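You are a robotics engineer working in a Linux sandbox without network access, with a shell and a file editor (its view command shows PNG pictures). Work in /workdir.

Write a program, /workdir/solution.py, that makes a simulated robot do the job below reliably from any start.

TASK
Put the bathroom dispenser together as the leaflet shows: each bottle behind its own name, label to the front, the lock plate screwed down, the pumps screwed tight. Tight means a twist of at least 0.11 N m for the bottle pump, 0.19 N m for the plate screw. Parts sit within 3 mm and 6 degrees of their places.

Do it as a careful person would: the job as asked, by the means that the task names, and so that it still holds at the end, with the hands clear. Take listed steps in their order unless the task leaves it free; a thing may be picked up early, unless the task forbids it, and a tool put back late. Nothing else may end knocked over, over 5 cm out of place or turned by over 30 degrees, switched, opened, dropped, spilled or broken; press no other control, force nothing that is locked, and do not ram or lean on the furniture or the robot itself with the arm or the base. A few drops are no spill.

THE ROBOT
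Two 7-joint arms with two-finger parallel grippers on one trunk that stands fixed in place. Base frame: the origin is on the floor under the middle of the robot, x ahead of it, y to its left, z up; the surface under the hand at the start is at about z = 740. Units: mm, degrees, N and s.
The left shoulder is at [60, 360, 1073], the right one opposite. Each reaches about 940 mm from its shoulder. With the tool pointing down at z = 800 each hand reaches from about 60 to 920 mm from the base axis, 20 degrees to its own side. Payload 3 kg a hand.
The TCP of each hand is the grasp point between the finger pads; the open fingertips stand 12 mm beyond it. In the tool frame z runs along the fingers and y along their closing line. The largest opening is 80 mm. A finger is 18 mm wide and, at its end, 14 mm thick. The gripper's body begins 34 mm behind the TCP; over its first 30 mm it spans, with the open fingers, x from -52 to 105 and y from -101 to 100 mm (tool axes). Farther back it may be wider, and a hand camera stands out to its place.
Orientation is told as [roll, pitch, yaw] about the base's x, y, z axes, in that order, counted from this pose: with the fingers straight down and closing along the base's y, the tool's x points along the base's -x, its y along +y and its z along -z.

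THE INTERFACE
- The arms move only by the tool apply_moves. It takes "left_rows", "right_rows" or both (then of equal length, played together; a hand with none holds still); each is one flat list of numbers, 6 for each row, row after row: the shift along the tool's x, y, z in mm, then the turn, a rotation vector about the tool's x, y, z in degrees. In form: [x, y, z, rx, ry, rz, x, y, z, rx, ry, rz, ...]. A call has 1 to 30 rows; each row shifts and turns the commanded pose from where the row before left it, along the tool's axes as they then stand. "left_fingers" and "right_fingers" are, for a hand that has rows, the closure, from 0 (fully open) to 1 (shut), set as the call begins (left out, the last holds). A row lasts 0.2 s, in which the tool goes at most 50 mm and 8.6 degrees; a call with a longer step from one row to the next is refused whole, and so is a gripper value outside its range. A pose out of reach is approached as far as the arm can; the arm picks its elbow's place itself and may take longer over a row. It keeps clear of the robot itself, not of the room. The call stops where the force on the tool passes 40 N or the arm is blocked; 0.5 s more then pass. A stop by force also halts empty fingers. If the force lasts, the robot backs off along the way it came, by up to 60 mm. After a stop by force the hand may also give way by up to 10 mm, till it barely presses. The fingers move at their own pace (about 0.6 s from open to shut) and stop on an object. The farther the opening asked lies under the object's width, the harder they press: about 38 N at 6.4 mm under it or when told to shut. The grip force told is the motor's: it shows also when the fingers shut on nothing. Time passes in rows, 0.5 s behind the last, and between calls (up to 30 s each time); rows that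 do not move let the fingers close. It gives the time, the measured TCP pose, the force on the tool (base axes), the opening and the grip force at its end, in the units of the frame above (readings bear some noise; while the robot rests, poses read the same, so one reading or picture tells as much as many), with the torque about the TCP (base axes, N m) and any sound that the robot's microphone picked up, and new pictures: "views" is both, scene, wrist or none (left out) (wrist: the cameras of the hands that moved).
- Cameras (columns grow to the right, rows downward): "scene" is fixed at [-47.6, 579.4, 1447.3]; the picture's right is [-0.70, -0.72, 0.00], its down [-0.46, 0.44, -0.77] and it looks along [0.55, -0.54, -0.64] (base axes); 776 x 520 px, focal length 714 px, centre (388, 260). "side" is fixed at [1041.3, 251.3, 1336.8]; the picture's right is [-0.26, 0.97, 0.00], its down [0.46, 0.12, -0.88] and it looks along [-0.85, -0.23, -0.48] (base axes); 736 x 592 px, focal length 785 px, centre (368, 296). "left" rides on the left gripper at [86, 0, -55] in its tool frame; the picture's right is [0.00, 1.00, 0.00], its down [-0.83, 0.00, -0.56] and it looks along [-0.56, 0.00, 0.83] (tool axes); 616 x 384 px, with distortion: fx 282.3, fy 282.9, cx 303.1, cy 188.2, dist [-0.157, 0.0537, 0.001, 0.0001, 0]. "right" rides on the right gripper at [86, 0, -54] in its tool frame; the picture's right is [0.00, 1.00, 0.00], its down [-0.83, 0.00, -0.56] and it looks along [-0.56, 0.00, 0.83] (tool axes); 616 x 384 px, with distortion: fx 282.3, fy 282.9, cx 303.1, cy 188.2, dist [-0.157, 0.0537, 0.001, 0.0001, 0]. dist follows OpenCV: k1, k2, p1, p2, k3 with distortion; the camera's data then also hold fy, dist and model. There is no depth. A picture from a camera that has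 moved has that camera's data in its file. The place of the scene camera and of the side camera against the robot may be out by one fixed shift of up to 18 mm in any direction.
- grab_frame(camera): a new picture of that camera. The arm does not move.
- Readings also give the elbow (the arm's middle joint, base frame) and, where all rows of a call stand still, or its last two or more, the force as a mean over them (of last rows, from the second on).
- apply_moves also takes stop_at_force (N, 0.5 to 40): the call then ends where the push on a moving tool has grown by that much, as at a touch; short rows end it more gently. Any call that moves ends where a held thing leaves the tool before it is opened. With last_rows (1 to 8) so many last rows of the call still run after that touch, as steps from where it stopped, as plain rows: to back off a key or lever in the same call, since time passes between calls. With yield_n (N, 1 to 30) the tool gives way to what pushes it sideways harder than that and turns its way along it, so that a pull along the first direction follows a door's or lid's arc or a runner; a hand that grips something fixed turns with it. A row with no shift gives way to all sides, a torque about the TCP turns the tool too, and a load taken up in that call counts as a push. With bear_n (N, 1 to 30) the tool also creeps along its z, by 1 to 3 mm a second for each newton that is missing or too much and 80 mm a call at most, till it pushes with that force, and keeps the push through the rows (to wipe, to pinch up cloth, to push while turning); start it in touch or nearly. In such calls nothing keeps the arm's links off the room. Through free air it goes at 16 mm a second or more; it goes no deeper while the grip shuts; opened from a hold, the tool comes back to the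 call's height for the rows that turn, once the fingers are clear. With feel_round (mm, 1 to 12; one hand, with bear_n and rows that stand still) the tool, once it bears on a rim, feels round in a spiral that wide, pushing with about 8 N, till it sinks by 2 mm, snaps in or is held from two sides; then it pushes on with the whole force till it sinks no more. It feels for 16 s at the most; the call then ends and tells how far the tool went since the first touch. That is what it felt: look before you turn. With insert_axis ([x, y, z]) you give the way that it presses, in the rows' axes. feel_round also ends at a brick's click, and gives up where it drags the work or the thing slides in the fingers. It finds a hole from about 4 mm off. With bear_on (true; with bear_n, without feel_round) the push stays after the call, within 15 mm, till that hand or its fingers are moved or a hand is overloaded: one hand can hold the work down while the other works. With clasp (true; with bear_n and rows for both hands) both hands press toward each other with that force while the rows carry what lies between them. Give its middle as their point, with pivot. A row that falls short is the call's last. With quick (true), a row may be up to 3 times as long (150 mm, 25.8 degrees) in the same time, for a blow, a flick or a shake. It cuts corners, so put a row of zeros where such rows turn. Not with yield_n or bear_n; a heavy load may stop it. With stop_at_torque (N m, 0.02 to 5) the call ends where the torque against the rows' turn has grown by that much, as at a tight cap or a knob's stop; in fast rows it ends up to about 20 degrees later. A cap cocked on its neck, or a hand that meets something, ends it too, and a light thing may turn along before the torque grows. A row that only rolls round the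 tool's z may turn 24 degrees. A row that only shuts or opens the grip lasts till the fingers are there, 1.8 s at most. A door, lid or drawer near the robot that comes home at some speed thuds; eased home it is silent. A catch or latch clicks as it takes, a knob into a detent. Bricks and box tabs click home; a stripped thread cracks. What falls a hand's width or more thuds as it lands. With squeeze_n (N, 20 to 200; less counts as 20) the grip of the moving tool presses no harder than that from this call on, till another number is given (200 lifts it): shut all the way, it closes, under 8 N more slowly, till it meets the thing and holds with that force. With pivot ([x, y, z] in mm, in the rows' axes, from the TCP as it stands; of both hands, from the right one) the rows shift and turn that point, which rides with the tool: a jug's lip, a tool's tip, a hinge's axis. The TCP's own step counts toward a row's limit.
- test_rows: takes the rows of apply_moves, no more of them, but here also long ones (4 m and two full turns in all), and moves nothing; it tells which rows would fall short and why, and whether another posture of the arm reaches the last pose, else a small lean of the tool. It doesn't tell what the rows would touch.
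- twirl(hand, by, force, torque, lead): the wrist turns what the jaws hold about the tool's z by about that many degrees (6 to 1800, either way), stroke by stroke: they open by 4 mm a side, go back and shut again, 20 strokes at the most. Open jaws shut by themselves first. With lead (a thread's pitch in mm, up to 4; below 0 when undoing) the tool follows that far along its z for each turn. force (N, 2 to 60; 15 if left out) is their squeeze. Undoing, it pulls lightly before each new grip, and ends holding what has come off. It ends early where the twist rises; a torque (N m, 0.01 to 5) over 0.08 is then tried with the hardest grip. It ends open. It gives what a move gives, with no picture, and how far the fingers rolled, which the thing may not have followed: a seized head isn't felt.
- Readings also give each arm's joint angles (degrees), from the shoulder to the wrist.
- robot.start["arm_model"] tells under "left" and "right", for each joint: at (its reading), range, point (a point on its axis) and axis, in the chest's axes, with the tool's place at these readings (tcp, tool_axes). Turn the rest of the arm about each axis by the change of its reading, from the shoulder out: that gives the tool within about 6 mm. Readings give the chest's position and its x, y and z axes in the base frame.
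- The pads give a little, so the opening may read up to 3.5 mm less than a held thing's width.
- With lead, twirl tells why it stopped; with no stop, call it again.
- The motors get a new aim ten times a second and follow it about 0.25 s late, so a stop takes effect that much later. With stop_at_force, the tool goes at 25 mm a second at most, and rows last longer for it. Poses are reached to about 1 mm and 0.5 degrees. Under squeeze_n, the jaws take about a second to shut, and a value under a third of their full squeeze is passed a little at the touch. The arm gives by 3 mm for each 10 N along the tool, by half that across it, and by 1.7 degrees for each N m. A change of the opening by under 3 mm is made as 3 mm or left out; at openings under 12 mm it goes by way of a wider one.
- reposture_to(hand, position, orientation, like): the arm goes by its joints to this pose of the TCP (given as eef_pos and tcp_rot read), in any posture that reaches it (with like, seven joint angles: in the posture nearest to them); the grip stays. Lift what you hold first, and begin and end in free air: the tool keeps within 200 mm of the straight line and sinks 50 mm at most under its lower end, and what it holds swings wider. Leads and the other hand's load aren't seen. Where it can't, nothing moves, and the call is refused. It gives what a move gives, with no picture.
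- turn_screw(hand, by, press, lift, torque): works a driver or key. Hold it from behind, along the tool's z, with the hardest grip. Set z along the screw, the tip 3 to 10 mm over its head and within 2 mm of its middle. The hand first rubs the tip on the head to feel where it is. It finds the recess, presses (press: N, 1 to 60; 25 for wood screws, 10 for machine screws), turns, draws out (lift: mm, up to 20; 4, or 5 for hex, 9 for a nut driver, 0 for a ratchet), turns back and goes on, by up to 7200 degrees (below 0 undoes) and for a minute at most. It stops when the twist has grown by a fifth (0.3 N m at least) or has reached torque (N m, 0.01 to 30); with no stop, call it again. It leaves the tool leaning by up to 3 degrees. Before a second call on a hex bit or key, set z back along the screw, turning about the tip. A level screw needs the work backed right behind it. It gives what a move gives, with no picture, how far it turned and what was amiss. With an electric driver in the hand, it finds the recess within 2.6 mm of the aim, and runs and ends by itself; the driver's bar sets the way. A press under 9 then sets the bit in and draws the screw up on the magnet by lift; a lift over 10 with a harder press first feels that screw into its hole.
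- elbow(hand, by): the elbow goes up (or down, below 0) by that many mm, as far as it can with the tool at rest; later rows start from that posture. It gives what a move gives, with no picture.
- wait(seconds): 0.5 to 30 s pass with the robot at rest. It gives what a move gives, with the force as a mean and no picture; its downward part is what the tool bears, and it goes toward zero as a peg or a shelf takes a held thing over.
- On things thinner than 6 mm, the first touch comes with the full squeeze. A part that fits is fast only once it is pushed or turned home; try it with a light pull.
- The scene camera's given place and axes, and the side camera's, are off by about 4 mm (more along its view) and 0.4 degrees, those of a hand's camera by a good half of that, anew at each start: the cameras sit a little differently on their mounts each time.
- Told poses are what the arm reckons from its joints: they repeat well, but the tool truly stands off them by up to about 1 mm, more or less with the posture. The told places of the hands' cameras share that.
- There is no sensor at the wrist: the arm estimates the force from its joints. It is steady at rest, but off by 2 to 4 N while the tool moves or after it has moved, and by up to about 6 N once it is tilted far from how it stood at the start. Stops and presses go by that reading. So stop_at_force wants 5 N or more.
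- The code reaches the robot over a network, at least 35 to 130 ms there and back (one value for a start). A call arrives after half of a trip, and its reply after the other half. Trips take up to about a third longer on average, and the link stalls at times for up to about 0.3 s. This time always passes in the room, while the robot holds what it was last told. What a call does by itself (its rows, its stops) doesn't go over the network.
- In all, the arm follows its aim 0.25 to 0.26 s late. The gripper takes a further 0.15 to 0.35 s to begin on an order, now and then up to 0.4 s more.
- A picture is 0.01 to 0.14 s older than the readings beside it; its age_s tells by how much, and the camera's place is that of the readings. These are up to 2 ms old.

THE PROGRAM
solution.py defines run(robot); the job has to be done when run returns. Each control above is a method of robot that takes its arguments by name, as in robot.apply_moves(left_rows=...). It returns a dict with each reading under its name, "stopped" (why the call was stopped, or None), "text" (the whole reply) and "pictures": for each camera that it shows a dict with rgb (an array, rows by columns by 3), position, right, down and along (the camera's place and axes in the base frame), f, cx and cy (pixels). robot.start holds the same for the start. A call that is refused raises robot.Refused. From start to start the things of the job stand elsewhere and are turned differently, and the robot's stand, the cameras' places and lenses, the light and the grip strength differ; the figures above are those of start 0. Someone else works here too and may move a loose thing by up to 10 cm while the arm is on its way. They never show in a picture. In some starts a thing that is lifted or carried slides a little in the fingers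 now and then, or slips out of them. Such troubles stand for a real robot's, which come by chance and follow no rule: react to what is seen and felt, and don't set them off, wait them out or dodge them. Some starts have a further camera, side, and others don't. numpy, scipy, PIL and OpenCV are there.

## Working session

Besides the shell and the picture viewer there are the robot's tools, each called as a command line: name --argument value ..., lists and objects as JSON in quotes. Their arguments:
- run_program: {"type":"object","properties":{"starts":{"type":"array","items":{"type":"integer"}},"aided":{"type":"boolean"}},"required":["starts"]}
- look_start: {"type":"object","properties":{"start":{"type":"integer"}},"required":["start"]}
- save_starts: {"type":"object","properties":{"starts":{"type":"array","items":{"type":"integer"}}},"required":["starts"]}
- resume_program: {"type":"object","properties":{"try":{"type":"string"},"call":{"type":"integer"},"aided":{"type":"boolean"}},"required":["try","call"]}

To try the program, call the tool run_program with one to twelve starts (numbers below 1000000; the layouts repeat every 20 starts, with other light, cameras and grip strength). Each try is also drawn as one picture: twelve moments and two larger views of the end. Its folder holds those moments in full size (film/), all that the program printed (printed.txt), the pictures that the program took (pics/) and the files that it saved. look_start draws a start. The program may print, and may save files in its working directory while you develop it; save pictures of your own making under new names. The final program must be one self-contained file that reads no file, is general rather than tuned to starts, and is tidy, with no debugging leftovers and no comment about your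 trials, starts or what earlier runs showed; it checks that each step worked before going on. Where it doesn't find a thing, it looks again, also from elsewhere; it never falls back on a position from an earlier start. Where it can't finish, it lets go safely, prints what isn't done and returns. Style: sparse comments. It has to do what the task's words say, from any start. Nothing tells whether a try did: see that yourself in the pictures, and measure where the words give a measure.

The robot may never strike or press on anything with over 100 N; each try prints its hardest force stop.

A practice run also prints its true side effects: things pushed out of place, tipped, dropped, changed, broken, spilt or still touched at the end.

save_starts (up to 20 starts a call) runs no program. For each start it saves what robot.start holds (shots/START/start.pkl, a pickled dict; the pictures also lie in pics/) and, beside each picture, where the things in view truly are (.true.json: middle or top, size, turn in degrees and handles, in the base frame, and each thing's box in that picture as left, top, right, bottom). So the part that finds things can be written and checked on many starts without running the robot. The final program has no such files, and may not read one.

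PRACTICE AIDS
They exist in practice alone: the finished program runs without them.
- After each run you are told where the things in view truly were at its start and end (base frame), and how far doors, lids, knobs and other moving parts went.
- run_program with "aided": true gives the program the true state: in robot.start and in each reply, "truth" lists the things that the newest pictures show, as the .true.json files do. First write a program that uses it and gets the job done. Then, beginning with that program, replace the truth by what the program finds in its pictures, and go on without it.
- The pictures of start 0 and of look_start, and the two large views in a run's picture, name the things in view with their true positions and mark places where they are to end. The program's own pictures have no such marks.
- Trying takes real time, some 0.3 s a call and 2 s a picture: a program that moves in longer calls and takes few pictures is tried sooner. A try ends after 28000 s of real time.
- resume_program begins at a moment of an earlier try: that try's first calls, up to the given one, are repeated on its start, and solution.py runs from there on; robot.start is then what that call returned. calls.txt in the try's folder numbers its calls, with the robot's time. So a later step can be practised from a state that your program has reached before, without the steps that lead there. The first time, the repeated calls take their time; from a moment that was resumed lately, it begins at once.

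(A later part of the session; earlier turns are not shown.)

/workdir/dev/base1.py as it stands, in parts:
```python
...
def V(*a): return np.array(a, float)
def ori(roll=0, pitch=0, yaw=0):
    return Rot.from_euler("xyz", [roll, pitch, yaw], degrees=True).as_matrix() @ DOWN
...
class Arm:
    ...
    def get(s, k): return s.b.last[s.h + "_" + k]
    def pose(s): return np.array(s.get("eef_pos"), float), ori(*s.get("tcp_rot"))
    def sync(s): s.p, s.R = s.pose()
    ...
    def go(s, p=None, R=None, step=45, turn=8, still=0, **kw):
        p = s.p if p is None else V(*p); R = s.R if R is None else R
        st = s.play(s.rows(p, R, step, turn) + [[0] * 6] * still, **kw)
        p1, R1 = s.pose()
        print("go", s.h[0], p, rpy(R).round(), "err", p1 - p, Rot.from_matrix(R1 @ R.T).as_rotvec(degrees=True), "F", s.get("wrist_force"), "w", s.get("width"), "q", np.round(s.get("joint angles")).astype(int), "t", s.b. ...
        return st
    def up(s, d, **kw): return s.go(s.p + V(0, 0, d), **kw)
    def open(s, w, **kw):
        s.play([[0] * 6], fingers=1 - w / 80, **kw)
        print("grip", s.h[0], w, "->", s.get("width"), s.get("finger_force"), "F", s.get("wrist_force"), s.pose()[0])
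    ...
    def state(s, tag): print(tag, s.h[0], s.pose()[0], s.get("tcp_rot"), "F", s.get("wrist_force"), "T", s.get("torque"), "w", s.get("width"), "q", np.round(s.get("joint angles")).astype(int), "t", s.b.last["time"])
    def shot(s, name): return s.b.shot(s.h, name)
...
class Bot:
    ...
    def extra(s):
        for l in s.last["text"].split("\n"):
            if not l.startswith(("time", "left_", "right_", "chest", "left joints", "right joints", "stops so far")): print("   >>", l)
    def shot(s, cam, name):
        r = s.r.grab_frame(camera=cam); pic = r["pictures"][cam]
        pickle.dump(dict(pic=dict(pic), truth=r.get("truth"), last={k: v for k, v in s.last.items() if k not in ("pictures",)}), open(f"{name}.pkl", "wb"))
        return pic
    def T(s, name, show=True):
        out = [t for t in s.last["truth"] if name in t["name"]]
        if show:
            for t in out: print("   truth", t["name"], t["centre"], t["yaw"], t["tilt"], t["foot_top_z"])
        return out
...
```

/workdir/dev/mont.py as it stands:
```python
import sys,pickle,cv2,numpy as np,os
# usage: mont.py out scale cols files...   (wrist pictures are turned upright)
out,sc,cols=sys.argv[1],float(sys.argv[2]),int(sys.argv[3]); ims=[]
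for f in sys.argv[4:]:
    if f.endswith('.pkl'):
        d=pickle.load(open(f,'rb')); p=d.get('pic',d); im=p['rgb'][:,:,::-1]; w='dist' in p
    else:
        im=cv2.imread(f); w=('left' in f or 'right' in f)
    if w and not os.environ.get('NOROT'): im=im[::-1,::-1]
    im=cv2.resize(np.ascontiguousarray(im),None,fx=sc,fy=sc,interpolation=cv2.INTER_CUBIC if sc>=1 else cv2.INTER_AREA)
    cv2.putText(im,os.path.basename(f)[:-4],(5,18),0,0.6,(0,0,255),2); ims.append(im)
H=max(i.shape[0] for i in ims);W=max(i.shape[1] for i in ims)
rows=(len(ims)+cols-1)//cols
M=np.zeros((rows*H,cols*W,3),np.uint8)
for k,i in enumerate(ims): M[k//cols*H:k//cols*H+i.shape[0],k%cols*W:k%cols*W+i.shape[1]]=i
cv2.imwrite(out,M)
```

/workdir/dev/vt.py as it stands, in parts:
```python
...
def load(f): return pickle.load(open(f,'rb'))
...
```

```bash
cd /workdir; cat > dev/e10.py <<'EOF'
def run(robot):
    b = Bot(robot); L, R = b.L, b.R
    L.state("L"); R.state("R")
    def raw(rows, **kw):
        b.last = robot.apply_moves(right_rows=[float(v) for r in rows for v in r], **kw); b.extra(); return b.last["stopped"]
    def tr(): return [(t["centre"], t["yaw"], t["tilt"]) for t in b.T("pump", False) if t["centre"][2] > 830] + [(t["centre"], t["yaw"]) for t in b.T("holder", False)]
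    L.go(L.p + V(0, 0, 60)); L.go(V(400, 400, 1080), ori(0, 0, 0))
    for P, N in (((408, -155), (561, 50)), ((448, -245), (562.3, 120))):
        R.go(V(R.p[0], R.p[1], 1030)); R.open(70)
        R.go(V(*P, 1000), ori(0, 0, 0)); R.go(V(*P, 920), still=1); R.shot(f"pump_over{P[0]}")
        R.go(V(*P, 863), step=20, still=2); R.open(0, squeeze_n=30); R.shot(f"pump_grip{P[0]}")
        R.go(V(*P, 1030), step=30, still=1); R.shot(f"pump_held{P[0]}")
        R.go(V(*N, 1030), ori(0, 0, 180), still=1); R.shot(f"pump_above{P[0]}")
        R.go(V(*N, 935), step=20, still=1, stop_at_force=10)
        R.go(V(*N, 890), step=2, stop_at_force=6); R.shot(f"pump_in{P[0]}"); print(tr())
        for k in range(6):
            st = None
            raw([[0] * 6] * 2, bear_n=4)
            for j in range(3):
                st = raw([[0, 0, 0, 0, 0, 15]] * 4 + [[0] * 6] * 2, bear_n=4, stop_at_torque=0.3)
                print(k, j, R.pose()[0], R.get("wrist_force"), R.get("torque")[2], R.get("tcp_rot"), R.get("width"), tr(), st)
                if st: break
            if st: break
            raw([[0] * 6], right_fingers=0.1); R.sync()
            z = R.p[2]
            raw([[0, 0, 0, 0, 0, -22.5]] * 8); R.sync(); R.go(V(*N, z))
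            raw([[0] * 6], right_fingers=1, squeeze_n=40)
        for j in range(6):
            raw([[0, 0, 0, 0, 0, 3]] * 2 + [[0] * 6] * 3)
            print("more", R.pose()[0], R.get("wrist_force"), R.get("torque")[2], R.get("tcp_rot"), R.get("width"), tr())
        raw([[0] * 6], right_fingers=0.4); R.sync(); R.up(60); R.shot(f"pump_done{P[0]}")
EOF
cat dev/base1.py dev/e10.py > solution.py
```

```text
(no output)
```

resume_program --try "005_start6" --call 82 --aided true

```text
start 6: the program ran to its end; ended at 300 s after 112 calls; force stops 1, the hardest at 40 N; side effects: none; picture: runs/015_start6/film.png
truly, at the start (base frame, mm): shampoo dispenser bottle middle [403.0, 350.0, 817.0], turned -90.0 degrees; shower gel dispenser bottle middle [548.0, 340.0, 817.0], turned -90.0 degrees; lotion dispenser bottle middle [468.0, 255.0, 817.0], turned -90.0 degrees; lock plate middle [458.0, 50.0, 764.0], turned -90.0 degrees; bottle pump middle [401.0, -155.0, 823.0], turned -90.0 degrees; bottle pump middle [441.0, -245.0, 823.0], turned -90.0 degrees; bottle pump middle [531.0, -175.0, 823.0], turned -90.0 degrees; plate screw middle [378.0, 195.0, 762.0], turned -90.0 degrees; plate screw middle [378.0, 135.0, 762.0], turned -90.0 degrees; dispenser leaflet middle [732.0, 8.0, 873.0], turned -90.0 degrees; dispenser holder middle [563.0, 50.0, 811.0], turned -90.0 degrees; dispenser job board middle [478.0, 50.0, 800.0], turned -90.0 degrees; cross screwdriver middle [378.0, -10.0, 765.0], turned -90.0 degrees
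truly, at the end (base frame, mm): shampoo dispenser bottle middle [517.0, 409.0, 827.0], turned -88.0 degrees; shower gel dispenser bottle middle [519.0, 339.0, 828.0], turned -88.0 degrees; lotion dispenser bottle middle [523.0, 269.0, 828.0], turned -88.0 degrees; lock plate middle [519.0, 340.0, 874.0], turned -87.0 degrees; bottle pump middle [431.0, 30.0, 764.0], turned -162.0 degrees; bottle pump middle [446.0, 143.0, 764.0], turned -3.0 degrees; bottle pump middle [531.0, -175.0, 823.0], turned -90.0 degrees; plate screw middle [514.0, 462.0, 876.0], turned -84.0 degrees; plate screw middle [525.0, 218.0, 878.0], turned -17.0 degrees; dispenser job board middle [478.0, 51.0, 800.0], turned -90.0 degrees; dispenser leaflet middle [732.0, 8.0, 873.0], turned -90.0 degrees; cross screwdriver middle [378.0, -10.0, 765.0], turned -90.0 degrees; dispenser holder middle [520.0, 339.0, 810.0], turned -88.0 degrees
5.0], -31.0, 1), ([563.0, 229.0, 811.0], -78.0)] None
0 2 [561.5 120.8 910. ] [-1.0, 2.7, 3.3] -0.07 [0.2, 0.2, 0.6] 32.9 [([554.0, 121.0, 875.0], -90.0, 1), ([563.0, 229.0, 811.0], -78.0)] None
go r [562.3 120.  910.4] [  -0.   -0. -179.] err [-0.6  0.5  0. ] [-0.  -0.  -0.2] F [2.4, 2.3, -1.2] w 72.1 q [ -98  -48  131   90   40   61 -158] t 256.7
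1 0 [560.3 120.1 892.2] [-0.2, 1.0, -1.3] 0.06 [0.2, -0.3, 120.4] 0.0 [([562.0, 229.0, 811.0], -78.0)] None
1 1 [560.1 122.3 889.8] [-1.6, 1.5, 4.6] -0.1 [0.0, 0.0, 59.9] 0.0 [([562.0, 229.0, 811.0], -78.0)] None
1 2 [559.7 121.4 889.6] [-1.5, 2.1, 4.7] -0.05 [0.3, 0.0, 0.0] 0.0 [([562.0, 229.0, 811.0], -78.0)] None
go r [562.3 120.  890.8] [   0.   -0. -180.] err [-0.3 -0.7 -1. ] [-0.3 -0.  -0.1] F [1.5, -7.4, -3.5] w 71.0 q [ -98  -50  131   89   42   61 -159] t 270.1
2 0 [560.2 123.  873.7] [-0.1, 0.7, -1.3] 0.07 [0.3, -0.4, 120.2] 0.0 [([526.0, 298.0, 810.0], -86.0)] None
2 1 [560.3 123.3 860.3] [0.4, 0.1, -1.6] 0.14 [0.4, 0.0, 60.2] 0.0 [([526.0, 298.0, 810.0], -86.0)] None
2 2 [560.3 123.2 847. ] [0.4, 1.3, -1.0] 0.11 [0.0, 0.2, 0.2] 0.0 [([526.0, 298.0, 810.0], -86.0)] None
go r [562.3 120.  846.8] [   0.   -0. -179.] err [-0.2 -0.3  0.3] [ 0.   0.  -0.5] F [0.1, 0.6, -1.1] w 72.4 q [ -99  -55  132   89   46   58 -161] t 282.2
3 0 [562.1 120.2 825.9] [0.0, 1.3, -1.2] 0.06 [0.1, -0.2, 120.2] 0.0 [([498.0, 292.0, 810.0], -102.0)] None
   >> stopped in row 5 (right hand): the torque grew by the amount asked; the commanded pose is now the measured one
3 1 [562.4 118.1 818.3] [0.5, 0.7, -0.6] 0.12 [0.3, 0.2, 67.0] 0.0 [([504.0, 311.0, 810.0], -100.0)] stopped in row 5 (right hand): the torque grew by the amount asked; the commanded pose is now the measured one
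more [562.5 117.8 818.4] [-0.5, -1.1, -2.0] 0.17 [0.3, 0.0, 61.4] 0.0 [([504.0, 311.0, 810.0], -100.0)]
more [562.5 116.5 818. ] [-2.1, -3.8, -3.2] 0.47 [0.4, -0.3, 55.8] 0.0 [([507.0, 317.0, 810.0], -98.0)]
more [563.4 116.2 818.4] [-0.6, -4.7, -2.5] 0.55 [0.4, -0.1, 49.8] 0.0 [([510.0, 324.0, 810.0], -96.0)]
more [563.5 116.1 819. ] [0.7, -6.1, -1.6] 0.45 [0.6, -0.3, 43.6] 0.0 [([513.0, 330.0, 810.0], -94.0)]
more [564.  115.8 818. ] [0.1, -5.3, -1.9] 0.22 [0.6, -0.4, 37.7] 0.0 [([516.0, 335.0, 810.0], -91.0)]
more [563.6 116.1 819.1] [0.9, -5.7, -1.1] 0.2 [0.7, -0.1, 31.4] 0.0 [([520.0, 339.0, 810.0], -88.0)]
go r [564.  114.8 878.9] [ 1. -0. 32.] err [-1.4  3.9 -0.1] [-1.1  0.  -0.4] F [-0.3, 0.4, -1.6] w 48.3 q [-89 -64 114  88  61  70 -18] t 300.1
```

```bash
cat /workdir/runs/015_start6/printed.txt | cut -c1-260
```

```text
L l [560.7 -71.6 960. ] [-0.2, -0.4, 0.0] F [1.2, -1.0, -1.4] T [0.2, 0.16, -0.25] w 19.9 q [ 17  28  28 100 -16  55  50] t 122.6
R r [ 451.4 -330.1 1049.7] [-0.1, -0.1, 89.8] F [-0.4, 1.7, -0.9] T [-0.19, -0.07, -0.06] w 60.2 q [  8 -26  -3 148  -2  58 -84] t 122.6
go l [ 560.7  -71.6 1020. ] [-0. -0.  0.] err [-0.5  0.  -0.8] [ 0.   0.1 -0. ] F [1.1, -1.8, 0.3] w 19.9 q [ 16  24  29  96 -13  62  49] t 123.5
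go l [ 400.  400. 1080.] [0. 0. 0.] err [-1.5 -0.5  0. ] [-0.1  0.  -0.3] F [2.8, -2.3, -0.7] w 19.9 q [ -8 -38   1 153   1  65  -8] t 126.5
go r [ 451.4 -330.1 1030. ] [-0. -0. 90.] err [-0.8  0.2  0.5] [0. 0. 0.] F [-0.5, 1.5, -0.4] w 60.2 q [  8 -25  -3 150  -2  54 -84] t 127.2
grip r 70 -> 70.3 0.1 F [-0.1, 1.1, -0.7] [ 449.8 -330.  1030.5]
go r [ 408. -155. 1000.] [0. 0. 0.] err [-1.4  0.   0.3] [0.  0.2 0. ] F [0.3, 0.9, -0.7] w 70.3 q [  4 -22  27 150  13  50  21] t 132.0
go r [ 408. -155.  920.] [ 0.  0. -0.] err [-1.6 -0.1  0.2] [-0.   0.2  0. ] F [0.4, 1.6, -1.1] w 70.3 q [  2 -11  30 155   9  35  24] t 133.1
go r [ 408. -155.  863.] [ 0.  0. -0.] err [-2.1 -0.6  0.4] [-0.   0.2  0. ] F [0.1, 2.2, -1.5] w 70.3 q [  0   0  31 156   0  24  31] t 134.8
grip r 0 -> 32.5 25.1 F [0.3, 1.8, -2.0] [ 406.3 -155.5  863.5]
go r [ 408. -155. 1030.] [ 0.  0. -0.] err [-1.8 -0.4  0.5] [ 0.1 -0.   0. ] F [0.0, 1.0, -0.4] w 32.2 q [  2 -25  27 148  14  55  20] t 139.4
   >> right hand out of reach, approached as far as the arm can: row 17 (row 17: joint 2, 7 at its end (1 is at the shoulder); short by 9.0 mm and 6.0 degrees)
go r [ 561.   50. 1030.] [  0.   0. 180.] err [-46.7 -61.3  -0.1] [ 0.  -0.1 53.7] F [-0.4, 1.2, -0.5] w 32.2 q [-80 -99  64 110  90 117 118] t 144.1
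go r [561.  50. 935.] [  0.   0. 180.] err [-46.4 -62.3   0. ] [ 0.  -0.1 53.7] F [-0.1, 0.3, -1.8] w 32.2 q [-73 -94  79 115  90 102 119] t 148.9
go r [561.  50. 890.] [  0.   0. 180.] err [-46.5 -63.4  -0.6] [-0.  -0.1 54.2] F [-1.0, 1.5, 1.1] w 32.2 q [-72 -99  83 116  95 100 119] t 154.2
[([518.0, -9.0, 849.0], 144.0, 0), ([561.0, 50.0, 811.0], -91.0)]
   >> right hand out of reach, approached as far as the arm can: row 1 (row 1: joint 2, 7 at its end (1 is at the shoulder); short by 0.0 mm and 0.0 degrees)
   >> right hand out of reach, approached as far as the arm can: row 1 (row 1: joint 2, 7 at its end (1 is at the shoulder); short by 0.0 mm and 15.0 degrees)
0 0 [514.6 -14.5 889.3] [-1.7, 2.2, 1.7] 0.07 [0.2, 0.2, -126.2] 32.2 [([518.0, -10.0, 849.0], 144.0, 0), ([561.0, 50.0, 811.0], -91.0)] None
   >> right hand out of reach, approached as far as the arm can: row 1 (row 1: joint 2, 7 at its end (1 is at the shoulder); short by 0.0 mm and 15.0 degrees)
0 1 [514.6 -14.5 889.3] [-1.7, 2.1, 1.6] 0.07 [0.2, 0.2, -126.2] 32.2 [([518.0, -10.0, 849.0], 144.0, 0), ([561.0, 50.0, 811.0], -91.0)] None
   >> right hand out of reach, approached as far as the arm can: row 1 (row 1: joint 2, 7 at its end (1 is at the shoulder); short by 0.0 mm and 15.0 degrees)
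0 2 [514.6 -14.5 889.3] [-1.7, 2.0, 1.7] 0.07 [0.2, 0.2, -126.2] 32.2 [([518.0, -10.0, 849.0], 144.0, 0), ([561.0, 50.0, 811.0], -91.0)] None
go r [561.   50.  889.4] [ 0.  0. 54.] err [ 2.1 -5.2  0. ] [-0.6 -0.  -1.1] F [0.2, -7.6, -0.8] w 73.1 q [-82 -74  99  99  75  80 -51] t 161.4
1 0 [565.1  42.3 890.1] [5.2, -12.7, 3.4] -0.01 [-0.4, -0.5, -6.8] 7.7 [([553.0, 165.0, 811.0], -87.0)] None
1 1 [562.8  43.7 889.8] [-4.3, -12.8, 4.3] 0.1 [-0.2, -0.3, -66.8] 7.7 [([553.0, 170.0, 811.0], -87.0)] None
   >> right hand out of reach, approached as far as the arm can: row 4 (row 4: joint 7 at its end (1 is at the shoulder); short by 0.0 mm and 9.0 degrees)
1 2 [561.9  44.9 889.7] [-4.1, -12.0, 4.4] -0.06 [0.1, -0.3, -117.5] 7.7 [([555.0, 171.0, 811.0], -86.0)] None
   >> stopped in row 1 (right hand): the force on the tool passed its limit at 40 N (the readings are from after the stop); the commanded pose is now the measured one
go r [561.   50.  889.7] [ 2. -1. 62.] err [0.3 2.4 7.8] [ 0.9  1.3 -0.4] F [1.6, 1.4, -0.1] w 71.8 q [-84 -65 105  99  69  75 -59] t 174.4
2 0 [562.7  51.2 885.3] [4.0, -0.6, 1.8] 0.08 [1.9, 1.9, 2.0] 0.0 [([534.0, 164.0, 818.0], -84.0)] None
2 1 [561.4  51.7 879.8] [3.4, -0.1, 3.3] 0.12 [-0.6, 2.6, -58.3] 0.0 [([530.0, 163.0, 819.0], -84.0)] None
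2 2 [561.   52.2 875. ] [3.2, 0.0, 2.8] 0.11 [-2.5, 0.5, -118.3] 0.0 [([528.0, 163.0, 820.0], -84.0)] None
go r [561.   50.  874.8] [ 3. -1. 62.] err [-0.1  0.8 -0.2] [ 0.  -0.1 -0.4] F [3.2, 3.0, -1.1] w 72.1 q [-86 -62 110 100  66  69 -58] t 187.2
3 0 [559.4  51.2 859.4] [-1.9, 0.2, -0.4] 0.07 [1.9, 2.0, 1.9] 0.0 [([529.0, 170.0, 811.0], -92.0)] None
3 1 [562.   47.  854.7] [3.2, -8.3, 4.5] 0.32 [-0.9, 2.9, -58.5] 0.0 [([527.0, 179.0, 811.0], -93.0)] None
3 2 [559.5  47.1 854. ] [-3.7, -8.7, 4.3] 0.24 [-2.9, 1.3, -118.3] 0.0 [([529.0, 200.0, 811.0], -92.0)] None
go r [561.  50. 856.] [ 3. -1. 62.] err [-0.5  0.1 -1.9] [-0.  -0.1 -0.3] F [3.4, -0.6, -0.7] w 71.8 q [-88 -60 115 100  64  65 -58] t 200.8
   >> stopped in row 4 (right hand): the torque grew by the amount asked; the commanded pose is now the measured one
4 0 [558.1  50.7 850.3] [-4.8, -2.0, 1.0] 0.47 [3.5, 0.2, 32.5] 0.0 [([531.0, 213.0, 811.0], -92.0)] stopped in row 4 (right hand): the torque grew by the amount asked; the commanded pose is now the measured one
more [559.6  47.9 851.3] [-4.1, -6.3, 3.0] 0.64 [3.9, 0.5, 26.4] 0.0 [([536.0, 213.0, 814.0], -92.0)]
more [560.   45.7 852.9] [-4.7, -11.9, 7.0] 0.7 [3.8, 0.4, 20.7] 0.0 [([540.0, 213.0, 816.0], -92.0)]
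more [561.3  44.8 854.2] [-3.6, -12.6, 8.2] 0.56 [4.0, 0.8, 14.6] 0.0 [([545.0, 213.0, 818.0], -92.0)]
more [561.7  44.9 854.7] [-2.0, -13.3, 9.1] 0.37 [4.3, 1.0, 8.0] 0.0 [([550.0, 213.0, 819.0], -92.0)]
more [561.   47.4 855. ] [-2.6, -8.2, 9.4] 0.25 [4.2, 1.4, 1.7] 0.0 [([555.0, 213.0, 820.0], -92.0)]
more [561.   49.  855.1] [-3.1, -3.8, 8.5] 0.23 [3.7, 2.0, -4.0] 0.0 [([560.0, 213.0, 821.0], -92.0)]
   >> right hand out of reach, approached as far as the arm can: row 1 (row 1: the arm can't take that pose from this posture; short by 0.0 mm and 3.0 degrees)
go r [560.2  50.1 916.3] [ 5.  1. -4.] err [-0.3  0.4 -5.9] [-0.1  0.   0. ] F [0.1, 1.0, -2.3] w 47.6 q [-84 -60 106 102  67  71   6] t 217.3
go r [ 560.2   50.1 1030. ] [ 5.  1. -4.] err [-0.8  0.2 -5.5] [-0.1 -0.1  0. ] F [0.3, 0.8, -3.4] w 47.6 q [-81 -53  98  98  58  80  10] t 218.6
grip r 70 -> 69.6 0.0 F [0.5, 0.3, -2.4] [ 559.8   49.7 1023.6]
go r [ 448. -245. 1000.] [0. 0. 0.] err [ 0.8 -0.1 -5.3] [0.3 0.2 0.2] F [0.2, 1.6, -1.7] w 69.6 q [-56 -52  69 146  52  70 -23] t 221.6
go r [ 448. -245.  920.] [-0.  0. -0.] err [ 0.2 -0.5 -5.7] [0.1 0.3 0.2] F [-0.4, 0.3, -1.0] w 69.6 q [-63 -49  83 150  61  59 -26] t 222.8
go r [ 448. -245.  863.] [-0.  0. -0.] err [ 0.5 -0.8 -5.2] [0.1 0.3 0.1] F [-1.0, 0.1, 1.0] w 69.6 q [-71 -47  96 149  69  52 -30] t 224.4
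grip r 0 -> 32.9 25.5 F [3.1, 0.8, 1.3] [ 448.4 -244.9  857.7]
go r [ 448. -245. 1030.] [-0.  0. -0.] err [ 1.2  0.  -5.8] [0.1 0.3 0.2] F [-0.5, 0.3, -1.7] w 32.9 q [-55 -53  65 144  49  74 -22] t 229.1
go r [ 562.3  120.  1030. ] [  0.   0. 180.] err [-0.7  0.  -6.5] [-0.   0.3  0.1] F [0.0, 0.7, -2.2] w 32.9 q [ -99  -39  129   84   31   72 -153] t 234.5
   >> stopped in row 3 (right hand): the force on the tool changed by as much as was asked; the commanded pose now lies on the row's line, as far along as the tool got
go r [562.3 120.  935. ] [   0.    0. -180.] err [-0.8 -0.2 43.9] [-0.1  0.3  0.1] F [1.2, 0.8, -1.3] w 32.9 q [ -99  -42  130   87   33   67 -155] t 237.3
   >> stopped in row 7 (right hand): the force on the tool changed by as much as was asked; the commanded pose now lies on the row's line, as far along as the tool got
go r [562.3 120.  890. ] [   0.   -0. -180.] err [-1.3 -0.4 20.2] [ 0.  -0.1 -0. ] F [-0.4, 0.7, 0.2] w 32.9 q [-100  -46  133   90   38   61 -157] t 245.9
[([568.0, 120.0, 875.0], 89.0, 1), ([563.0, 229.0, 811.0], -78.0)]
0 0 [561.3 120.7 910.1] [-1.1, 1.4, 2.7] -0.04 [0.3, -0.2, 120.6] 32.9 [([564.0, 115.0, 875.0], 29.0, 1), ([563.0, 229.0, 811.0], -78.0)] None
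0 1 [561.1 120.3 909.9] [-0.2, -0.4, 4.4] 0.03 [0.2, 0.1, 60.4] 32.9 [([557.0, 114.0, 875.0], -31.0, 1), ([563.0, 229.0, 811.0], -78.0)] None
0 2 [561.5 120.8 910. ] [-1.0, 2.7, 3.3] -0.07 [0.2, 0.2, 0.6] 32.9 [([554.0, 121.0, 875.0], -90.0, 1), ([563.0, 229.0, 811.0], -78.0)] None
go r [562.3 120.  910.4] [  -0.   -0. -179.] err [-0.6  0.5  0. ] [-0.  -0.  -0.2] F [2.4, 2.3, -1.2] w 72.1 q [ -98  -48  131   90   40   61 -158] t 256.7
1 0 [560.3 120.1 892.2] [-0.2, 1.0, -1.3] 0.06 [0.2, -0.3, 120.4] 0.0 [([562.0, 229.0, 811.0], -78.0)] None
1 1 [560.1 122.3 889.8] [-1.6, 1.5, 4.6] -0.1 [0.0, 0.0, 59.9] 0.0 [([562.0, 229.0, 811.0], -78.0)] None
1 2 [559.7 121.4 889.6] [-1.5, 2.1, 4.7] -0.05 [0.3, 0.0, 0.0] 0.0 [([562.0, 229.0, 811.0], -78.0)] None
go r [562.3 120.  890.8] [   0.   -0. -180.] err [-0.3 -0.7 -1. ] [-0.3 -0.  -0.1] F [1.5, -7.4, -3.5] w 71.0 q [ -98  -50  131   89   42   61 -159] t 270.1
2 0 [560.2 123.  873.7] [-0.1, 0.7, -1.3] 0.07 [0.3, -0.4, 120.2] 0.0 [([526.0, 298.0, 810.0], -86.0)] None
2 1 [560.3 123.3 860.3] [0.4, 0.1, -1.6] 0.14 [0.4, 0.0, 60.2] 0.0 [([526.0, 298.0, 810.0], -86.0)] None
2 2 [560.3 123.2 847. ] [0.4, 1.3, -1.0] 0.11 [0.0, 0.2, 0.2] 0.0 [([526.0, 298.0, 810.0], -86.0)] None
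go r [562.3 120.  846.8] [   0.   -0. -179.] err [-0.2 -0.3  0.3] [ 0.   0.  -0.5] F [0.1, 0.6, -1.1] w 72.4 q [ -99  -55  132   89   46   58 -161] t 282.2
3 0 [562.1 120.2 825.9] [0.0, 1.3, -1.2] 0.06 [0.1, -0.2, 120.2] 0.0 [([498.0, 292.0, 810.0], -102.0)] None
   >> stopped in row 5 (right hand): the torque grew by the amount asked; the commanded pose is now the measured one
3 1 [562.4 118.1 818.3] [0.5, 0.7, -0.6] 0.12 [0.3, 0.2, 67.0] 0.0 [([504.0, 311.0, 810.0], -100.0)] stopped in row 5 (right hand): the torque grew by the amount asked; the commanded pose is now the measured one
more [562.5 117.8 818.4] [-0.5, -1.1, -2.0] 0.17 [0.3, 0.0, 61.4] 0.0 [([504.0, 311.0, 810.0], -100.0)]
more [562.5 116.5 818. ] [-2.1, -3.8, -3.2] 0.47 [0.4, -0.3, 55.8] 0.0 [([507.0, 317.0, 810.0], -98.0)]
more [563.4 116.2 818.4] [-0.6, -4.7, -2.5] 0.55 [0.4, -0.1, 49.8] 0.0 [([510.0, 324.0, 810.0], -96.0)]
more [563.5 116.1 819. ] [0.7, -6.1, -1.6] 0.45 [0.6, -0.3, 43.6] 0.0 [([513.0, 330.0, 810.0], -94.0)]
more [564.  115.8 818. ] [0.1, -5.3, -1.9] 0.22 [0.6, -0.4, 37.7] 0.0 [([516.0, 335.0, 810.0], -91.0)]
more [563.6 116.1 819.1] [0.9, -5.7, -1.1] 0.2 [0.7, -0.1, 31.4] 0.0 [([520.0, 339.0, 810.0], -88.0)]
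go r [564.  114.8 878.9] [ 1. -0. 32.] err [-1.4  3.9 -0.1] [-1.1  0.  -0.4] F [-0.3, 0.4, -1.6] w 48.3 q [-89 -64 114  88  61  70 -18] t 300.1
```

```bash
cd /workdir; python3 - <<'EOF'
import pickle,numpy as np
np.set_printoptions(suppress=True,precision=3,linewidth=200)
for n in (0,5,17):
    s=pickle.load(open(f'shots/{n}/start.pkl','rb'))
    print(n,[k for k in s.keys()])
    print(s['chest position'], s['chest axes'])
    if n==0:
        for h in ('left','right'):
            m=s['arm_model'][h]
            for k,v in m.items(): print(h,k,np.array(v).round(3).tolist())
        p=s['pictures']['left']; print({k:v for k,v in p.items() if k!='rgb'})
EOF
cat shots/0/pics/000_side.true.json | head -60
```

```text
0 ['stopped', 'text', 'time', 'left_eef_pos', 'left_tcp_rot', 'left_wrist_force', 'left_torque', 'left_width', 'left_finger_force', 'left_joint angles', 'left_elbow', 'right_eef_pos', 'right_tcp_rot', 'right_wrist_force', 'right_torque', 'right_width', 'right_finger_force', 'right_joint angles', 'right_elbow', 'chest position', 'chest axes', 'pictures', 'arm_model']
[0.1, 0.0, 1073.0] [[1.0, -0.0002, 0.0], [0.0002, 1.0, 0.0], [0.0, 0.0, 1.0]]
left at [4.49, -20.97, 7.09, 137.87, 2.89, 62.92, 9.89]
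left range [[-164.0, 164.0], [-99.0, 99.0], [-164.0, 164.0], [6.0, 174.0], [-164.0, 164.0], [-33.0, 179.0], [-209.0, 119.0]]
left point [[60.0, 360.0, 0.0], [60.0, 360.0, 0.0], [-52.8, 368.8, 295.1], [22.6, 352.7, 324.4], [395.9, 283.9, 223.4], [395.9, 283.9, 223.4], [482.7, 268.8, 116.5]]
left axis [[0.0, 0.0, -1.0], [0.078, 0.997, 0.0], [0.357, -0.028, -0.934], [0.193, 0.98, 0.044], [-0.878, 0.152, 0.454], [0.17, 0.985, -0.001], [-0.001, 0.001, 1.0]]
{"time_s": 0.0, "things": [{"name": "shampoo dispenser bottle", "centre": [353.0, 350.0, 817.0], "size": [50.0, 50.0, 134.0], "yaw": -90.0, "tilt": 0, "foot_top_z": [750.0, 884.0], "box": [591, 368, 657, 479]}, {"name": "shower gel dispenser bottle", "centre": [498.0, 340.0, 817.0], "size": [50.0, 50.0, 134.0], "yaw": -90.0, "tilt": 0, "foot_top_z": [750.0, 884.0], "box": [576, 459, 654, 592]}, {"name": "lotion dispenser bottle", "centre": [431.0, 248.0, 817.0], "size": [50.0, 50.0, 134.0], "yaw": 115.0, "tilt": 0, "foot_top_z": [750.0, 884.0], "box": [482, 397, 555, 529]}, {"name": "lock plate", "centre": [408.0, 50.0, 764.0], "size": [268.0, 44.0, 5.0], "yaw": -90.0, "tilt": 0, "foot_top_z": [762.0, 767.0], "box": [212, 419, 458, 489]}, {"name": "bottle pump", "centre": [351.0, -155.0, 823.0], "size": [33.0, 46.0, 137.0], "yaw": -90.0, "tilt": 0, "foot_top_z": [755.0, 892.0], "box": [159, 295, 190, 347]}, {"name": "bottle pump", "centre": [391.0, -191.0, 764.0], "size": [33.0, 46.0, 137.0], "yaw": 63.0, "tilt": 90, "foot_top_z": [739.0, 788.0], "box": [83, 387, 172, 441]}, {"name": "bottle pump", "centre": [501.0, -145.0, 765.0], "size": [33.0, 46.0, 137.0], "yaw": -65.0, "tilt": 90, "foot_top_z": [744.0, 786.0], "box": [118, 428, 155, 490]}, {"name": "plate screw", "centre": [328.0, 195.0, 762.0], "size": [9.0, 9.0, 16.0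], "yaw": -90.0, "tilt": 0, "foot_top_z": [754.0, 770.0], "box": [471, 424, 480, 431]}, {"name": "plate screw", "centre": [328.0, 135.0, 762.0], "size": [9.0, 9.0, 16.0], "yaw": -90.0, "tilt": 0, "foot_top_z": [754.0, 770.0], "box": [420, 416, 428, 423]}, {"name": "dispenser leaflet", "centre": [690.0, 59.0, 873.0], "size": [420.0, 193.0, 265.0], "yaw": -90.0, "tilt": 0, "foot_top_z": [740.0, 1005.0], "box": [0, 463, 534, 592]}, {"name": "dispenser holder", "centre": [513.0, 50.0, 811.0], "size": [272.0, 84.0, 122.0], "yaw": -90.0, "tilt": 0, "foot_top_z": [750.0, 872.0], "box": [167, 407, 445, 551]}, {"name": "dispenser job board", "centre": [428.0, 50.0, 800.0], "size": [680.0, 280.0, 120.0], "yaw": -90.0, "tilt": 0, "foot_top_z": [740.0, 860.0], "box": [0, 332, 661, 592]}, {"name": "cross screwdriver", "centre": [328.0, -10.0, 765.0], "size": [204.0, 34.0, 31.0], "yaw": -90.0, "tilt": 0, "foot_top_z": [750.0, 781.0], "handles": [[328.0, 46.0, 765.0]], "box": [227, 393, 389, 427]}]}Traceback (most recent call last):
  File "<stdin>", line 10, in <module>
numpy._core._exceptions._UFuncOutputCastingError: Cannot cast ufunc 'multiply' output from dtype('float64') to dtype('bool') with casting rule 'same_kind'
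```

```bash
cd /workdir; python3 dev/mont.py viz/m1.png 1.0 3 runs/002_start0/{holder_t,holder_f,plate_t,screws_t,bottles_t,pumps_t,pump_f,pump_l,leaf3}.pkl
```

```text
(no output)
```

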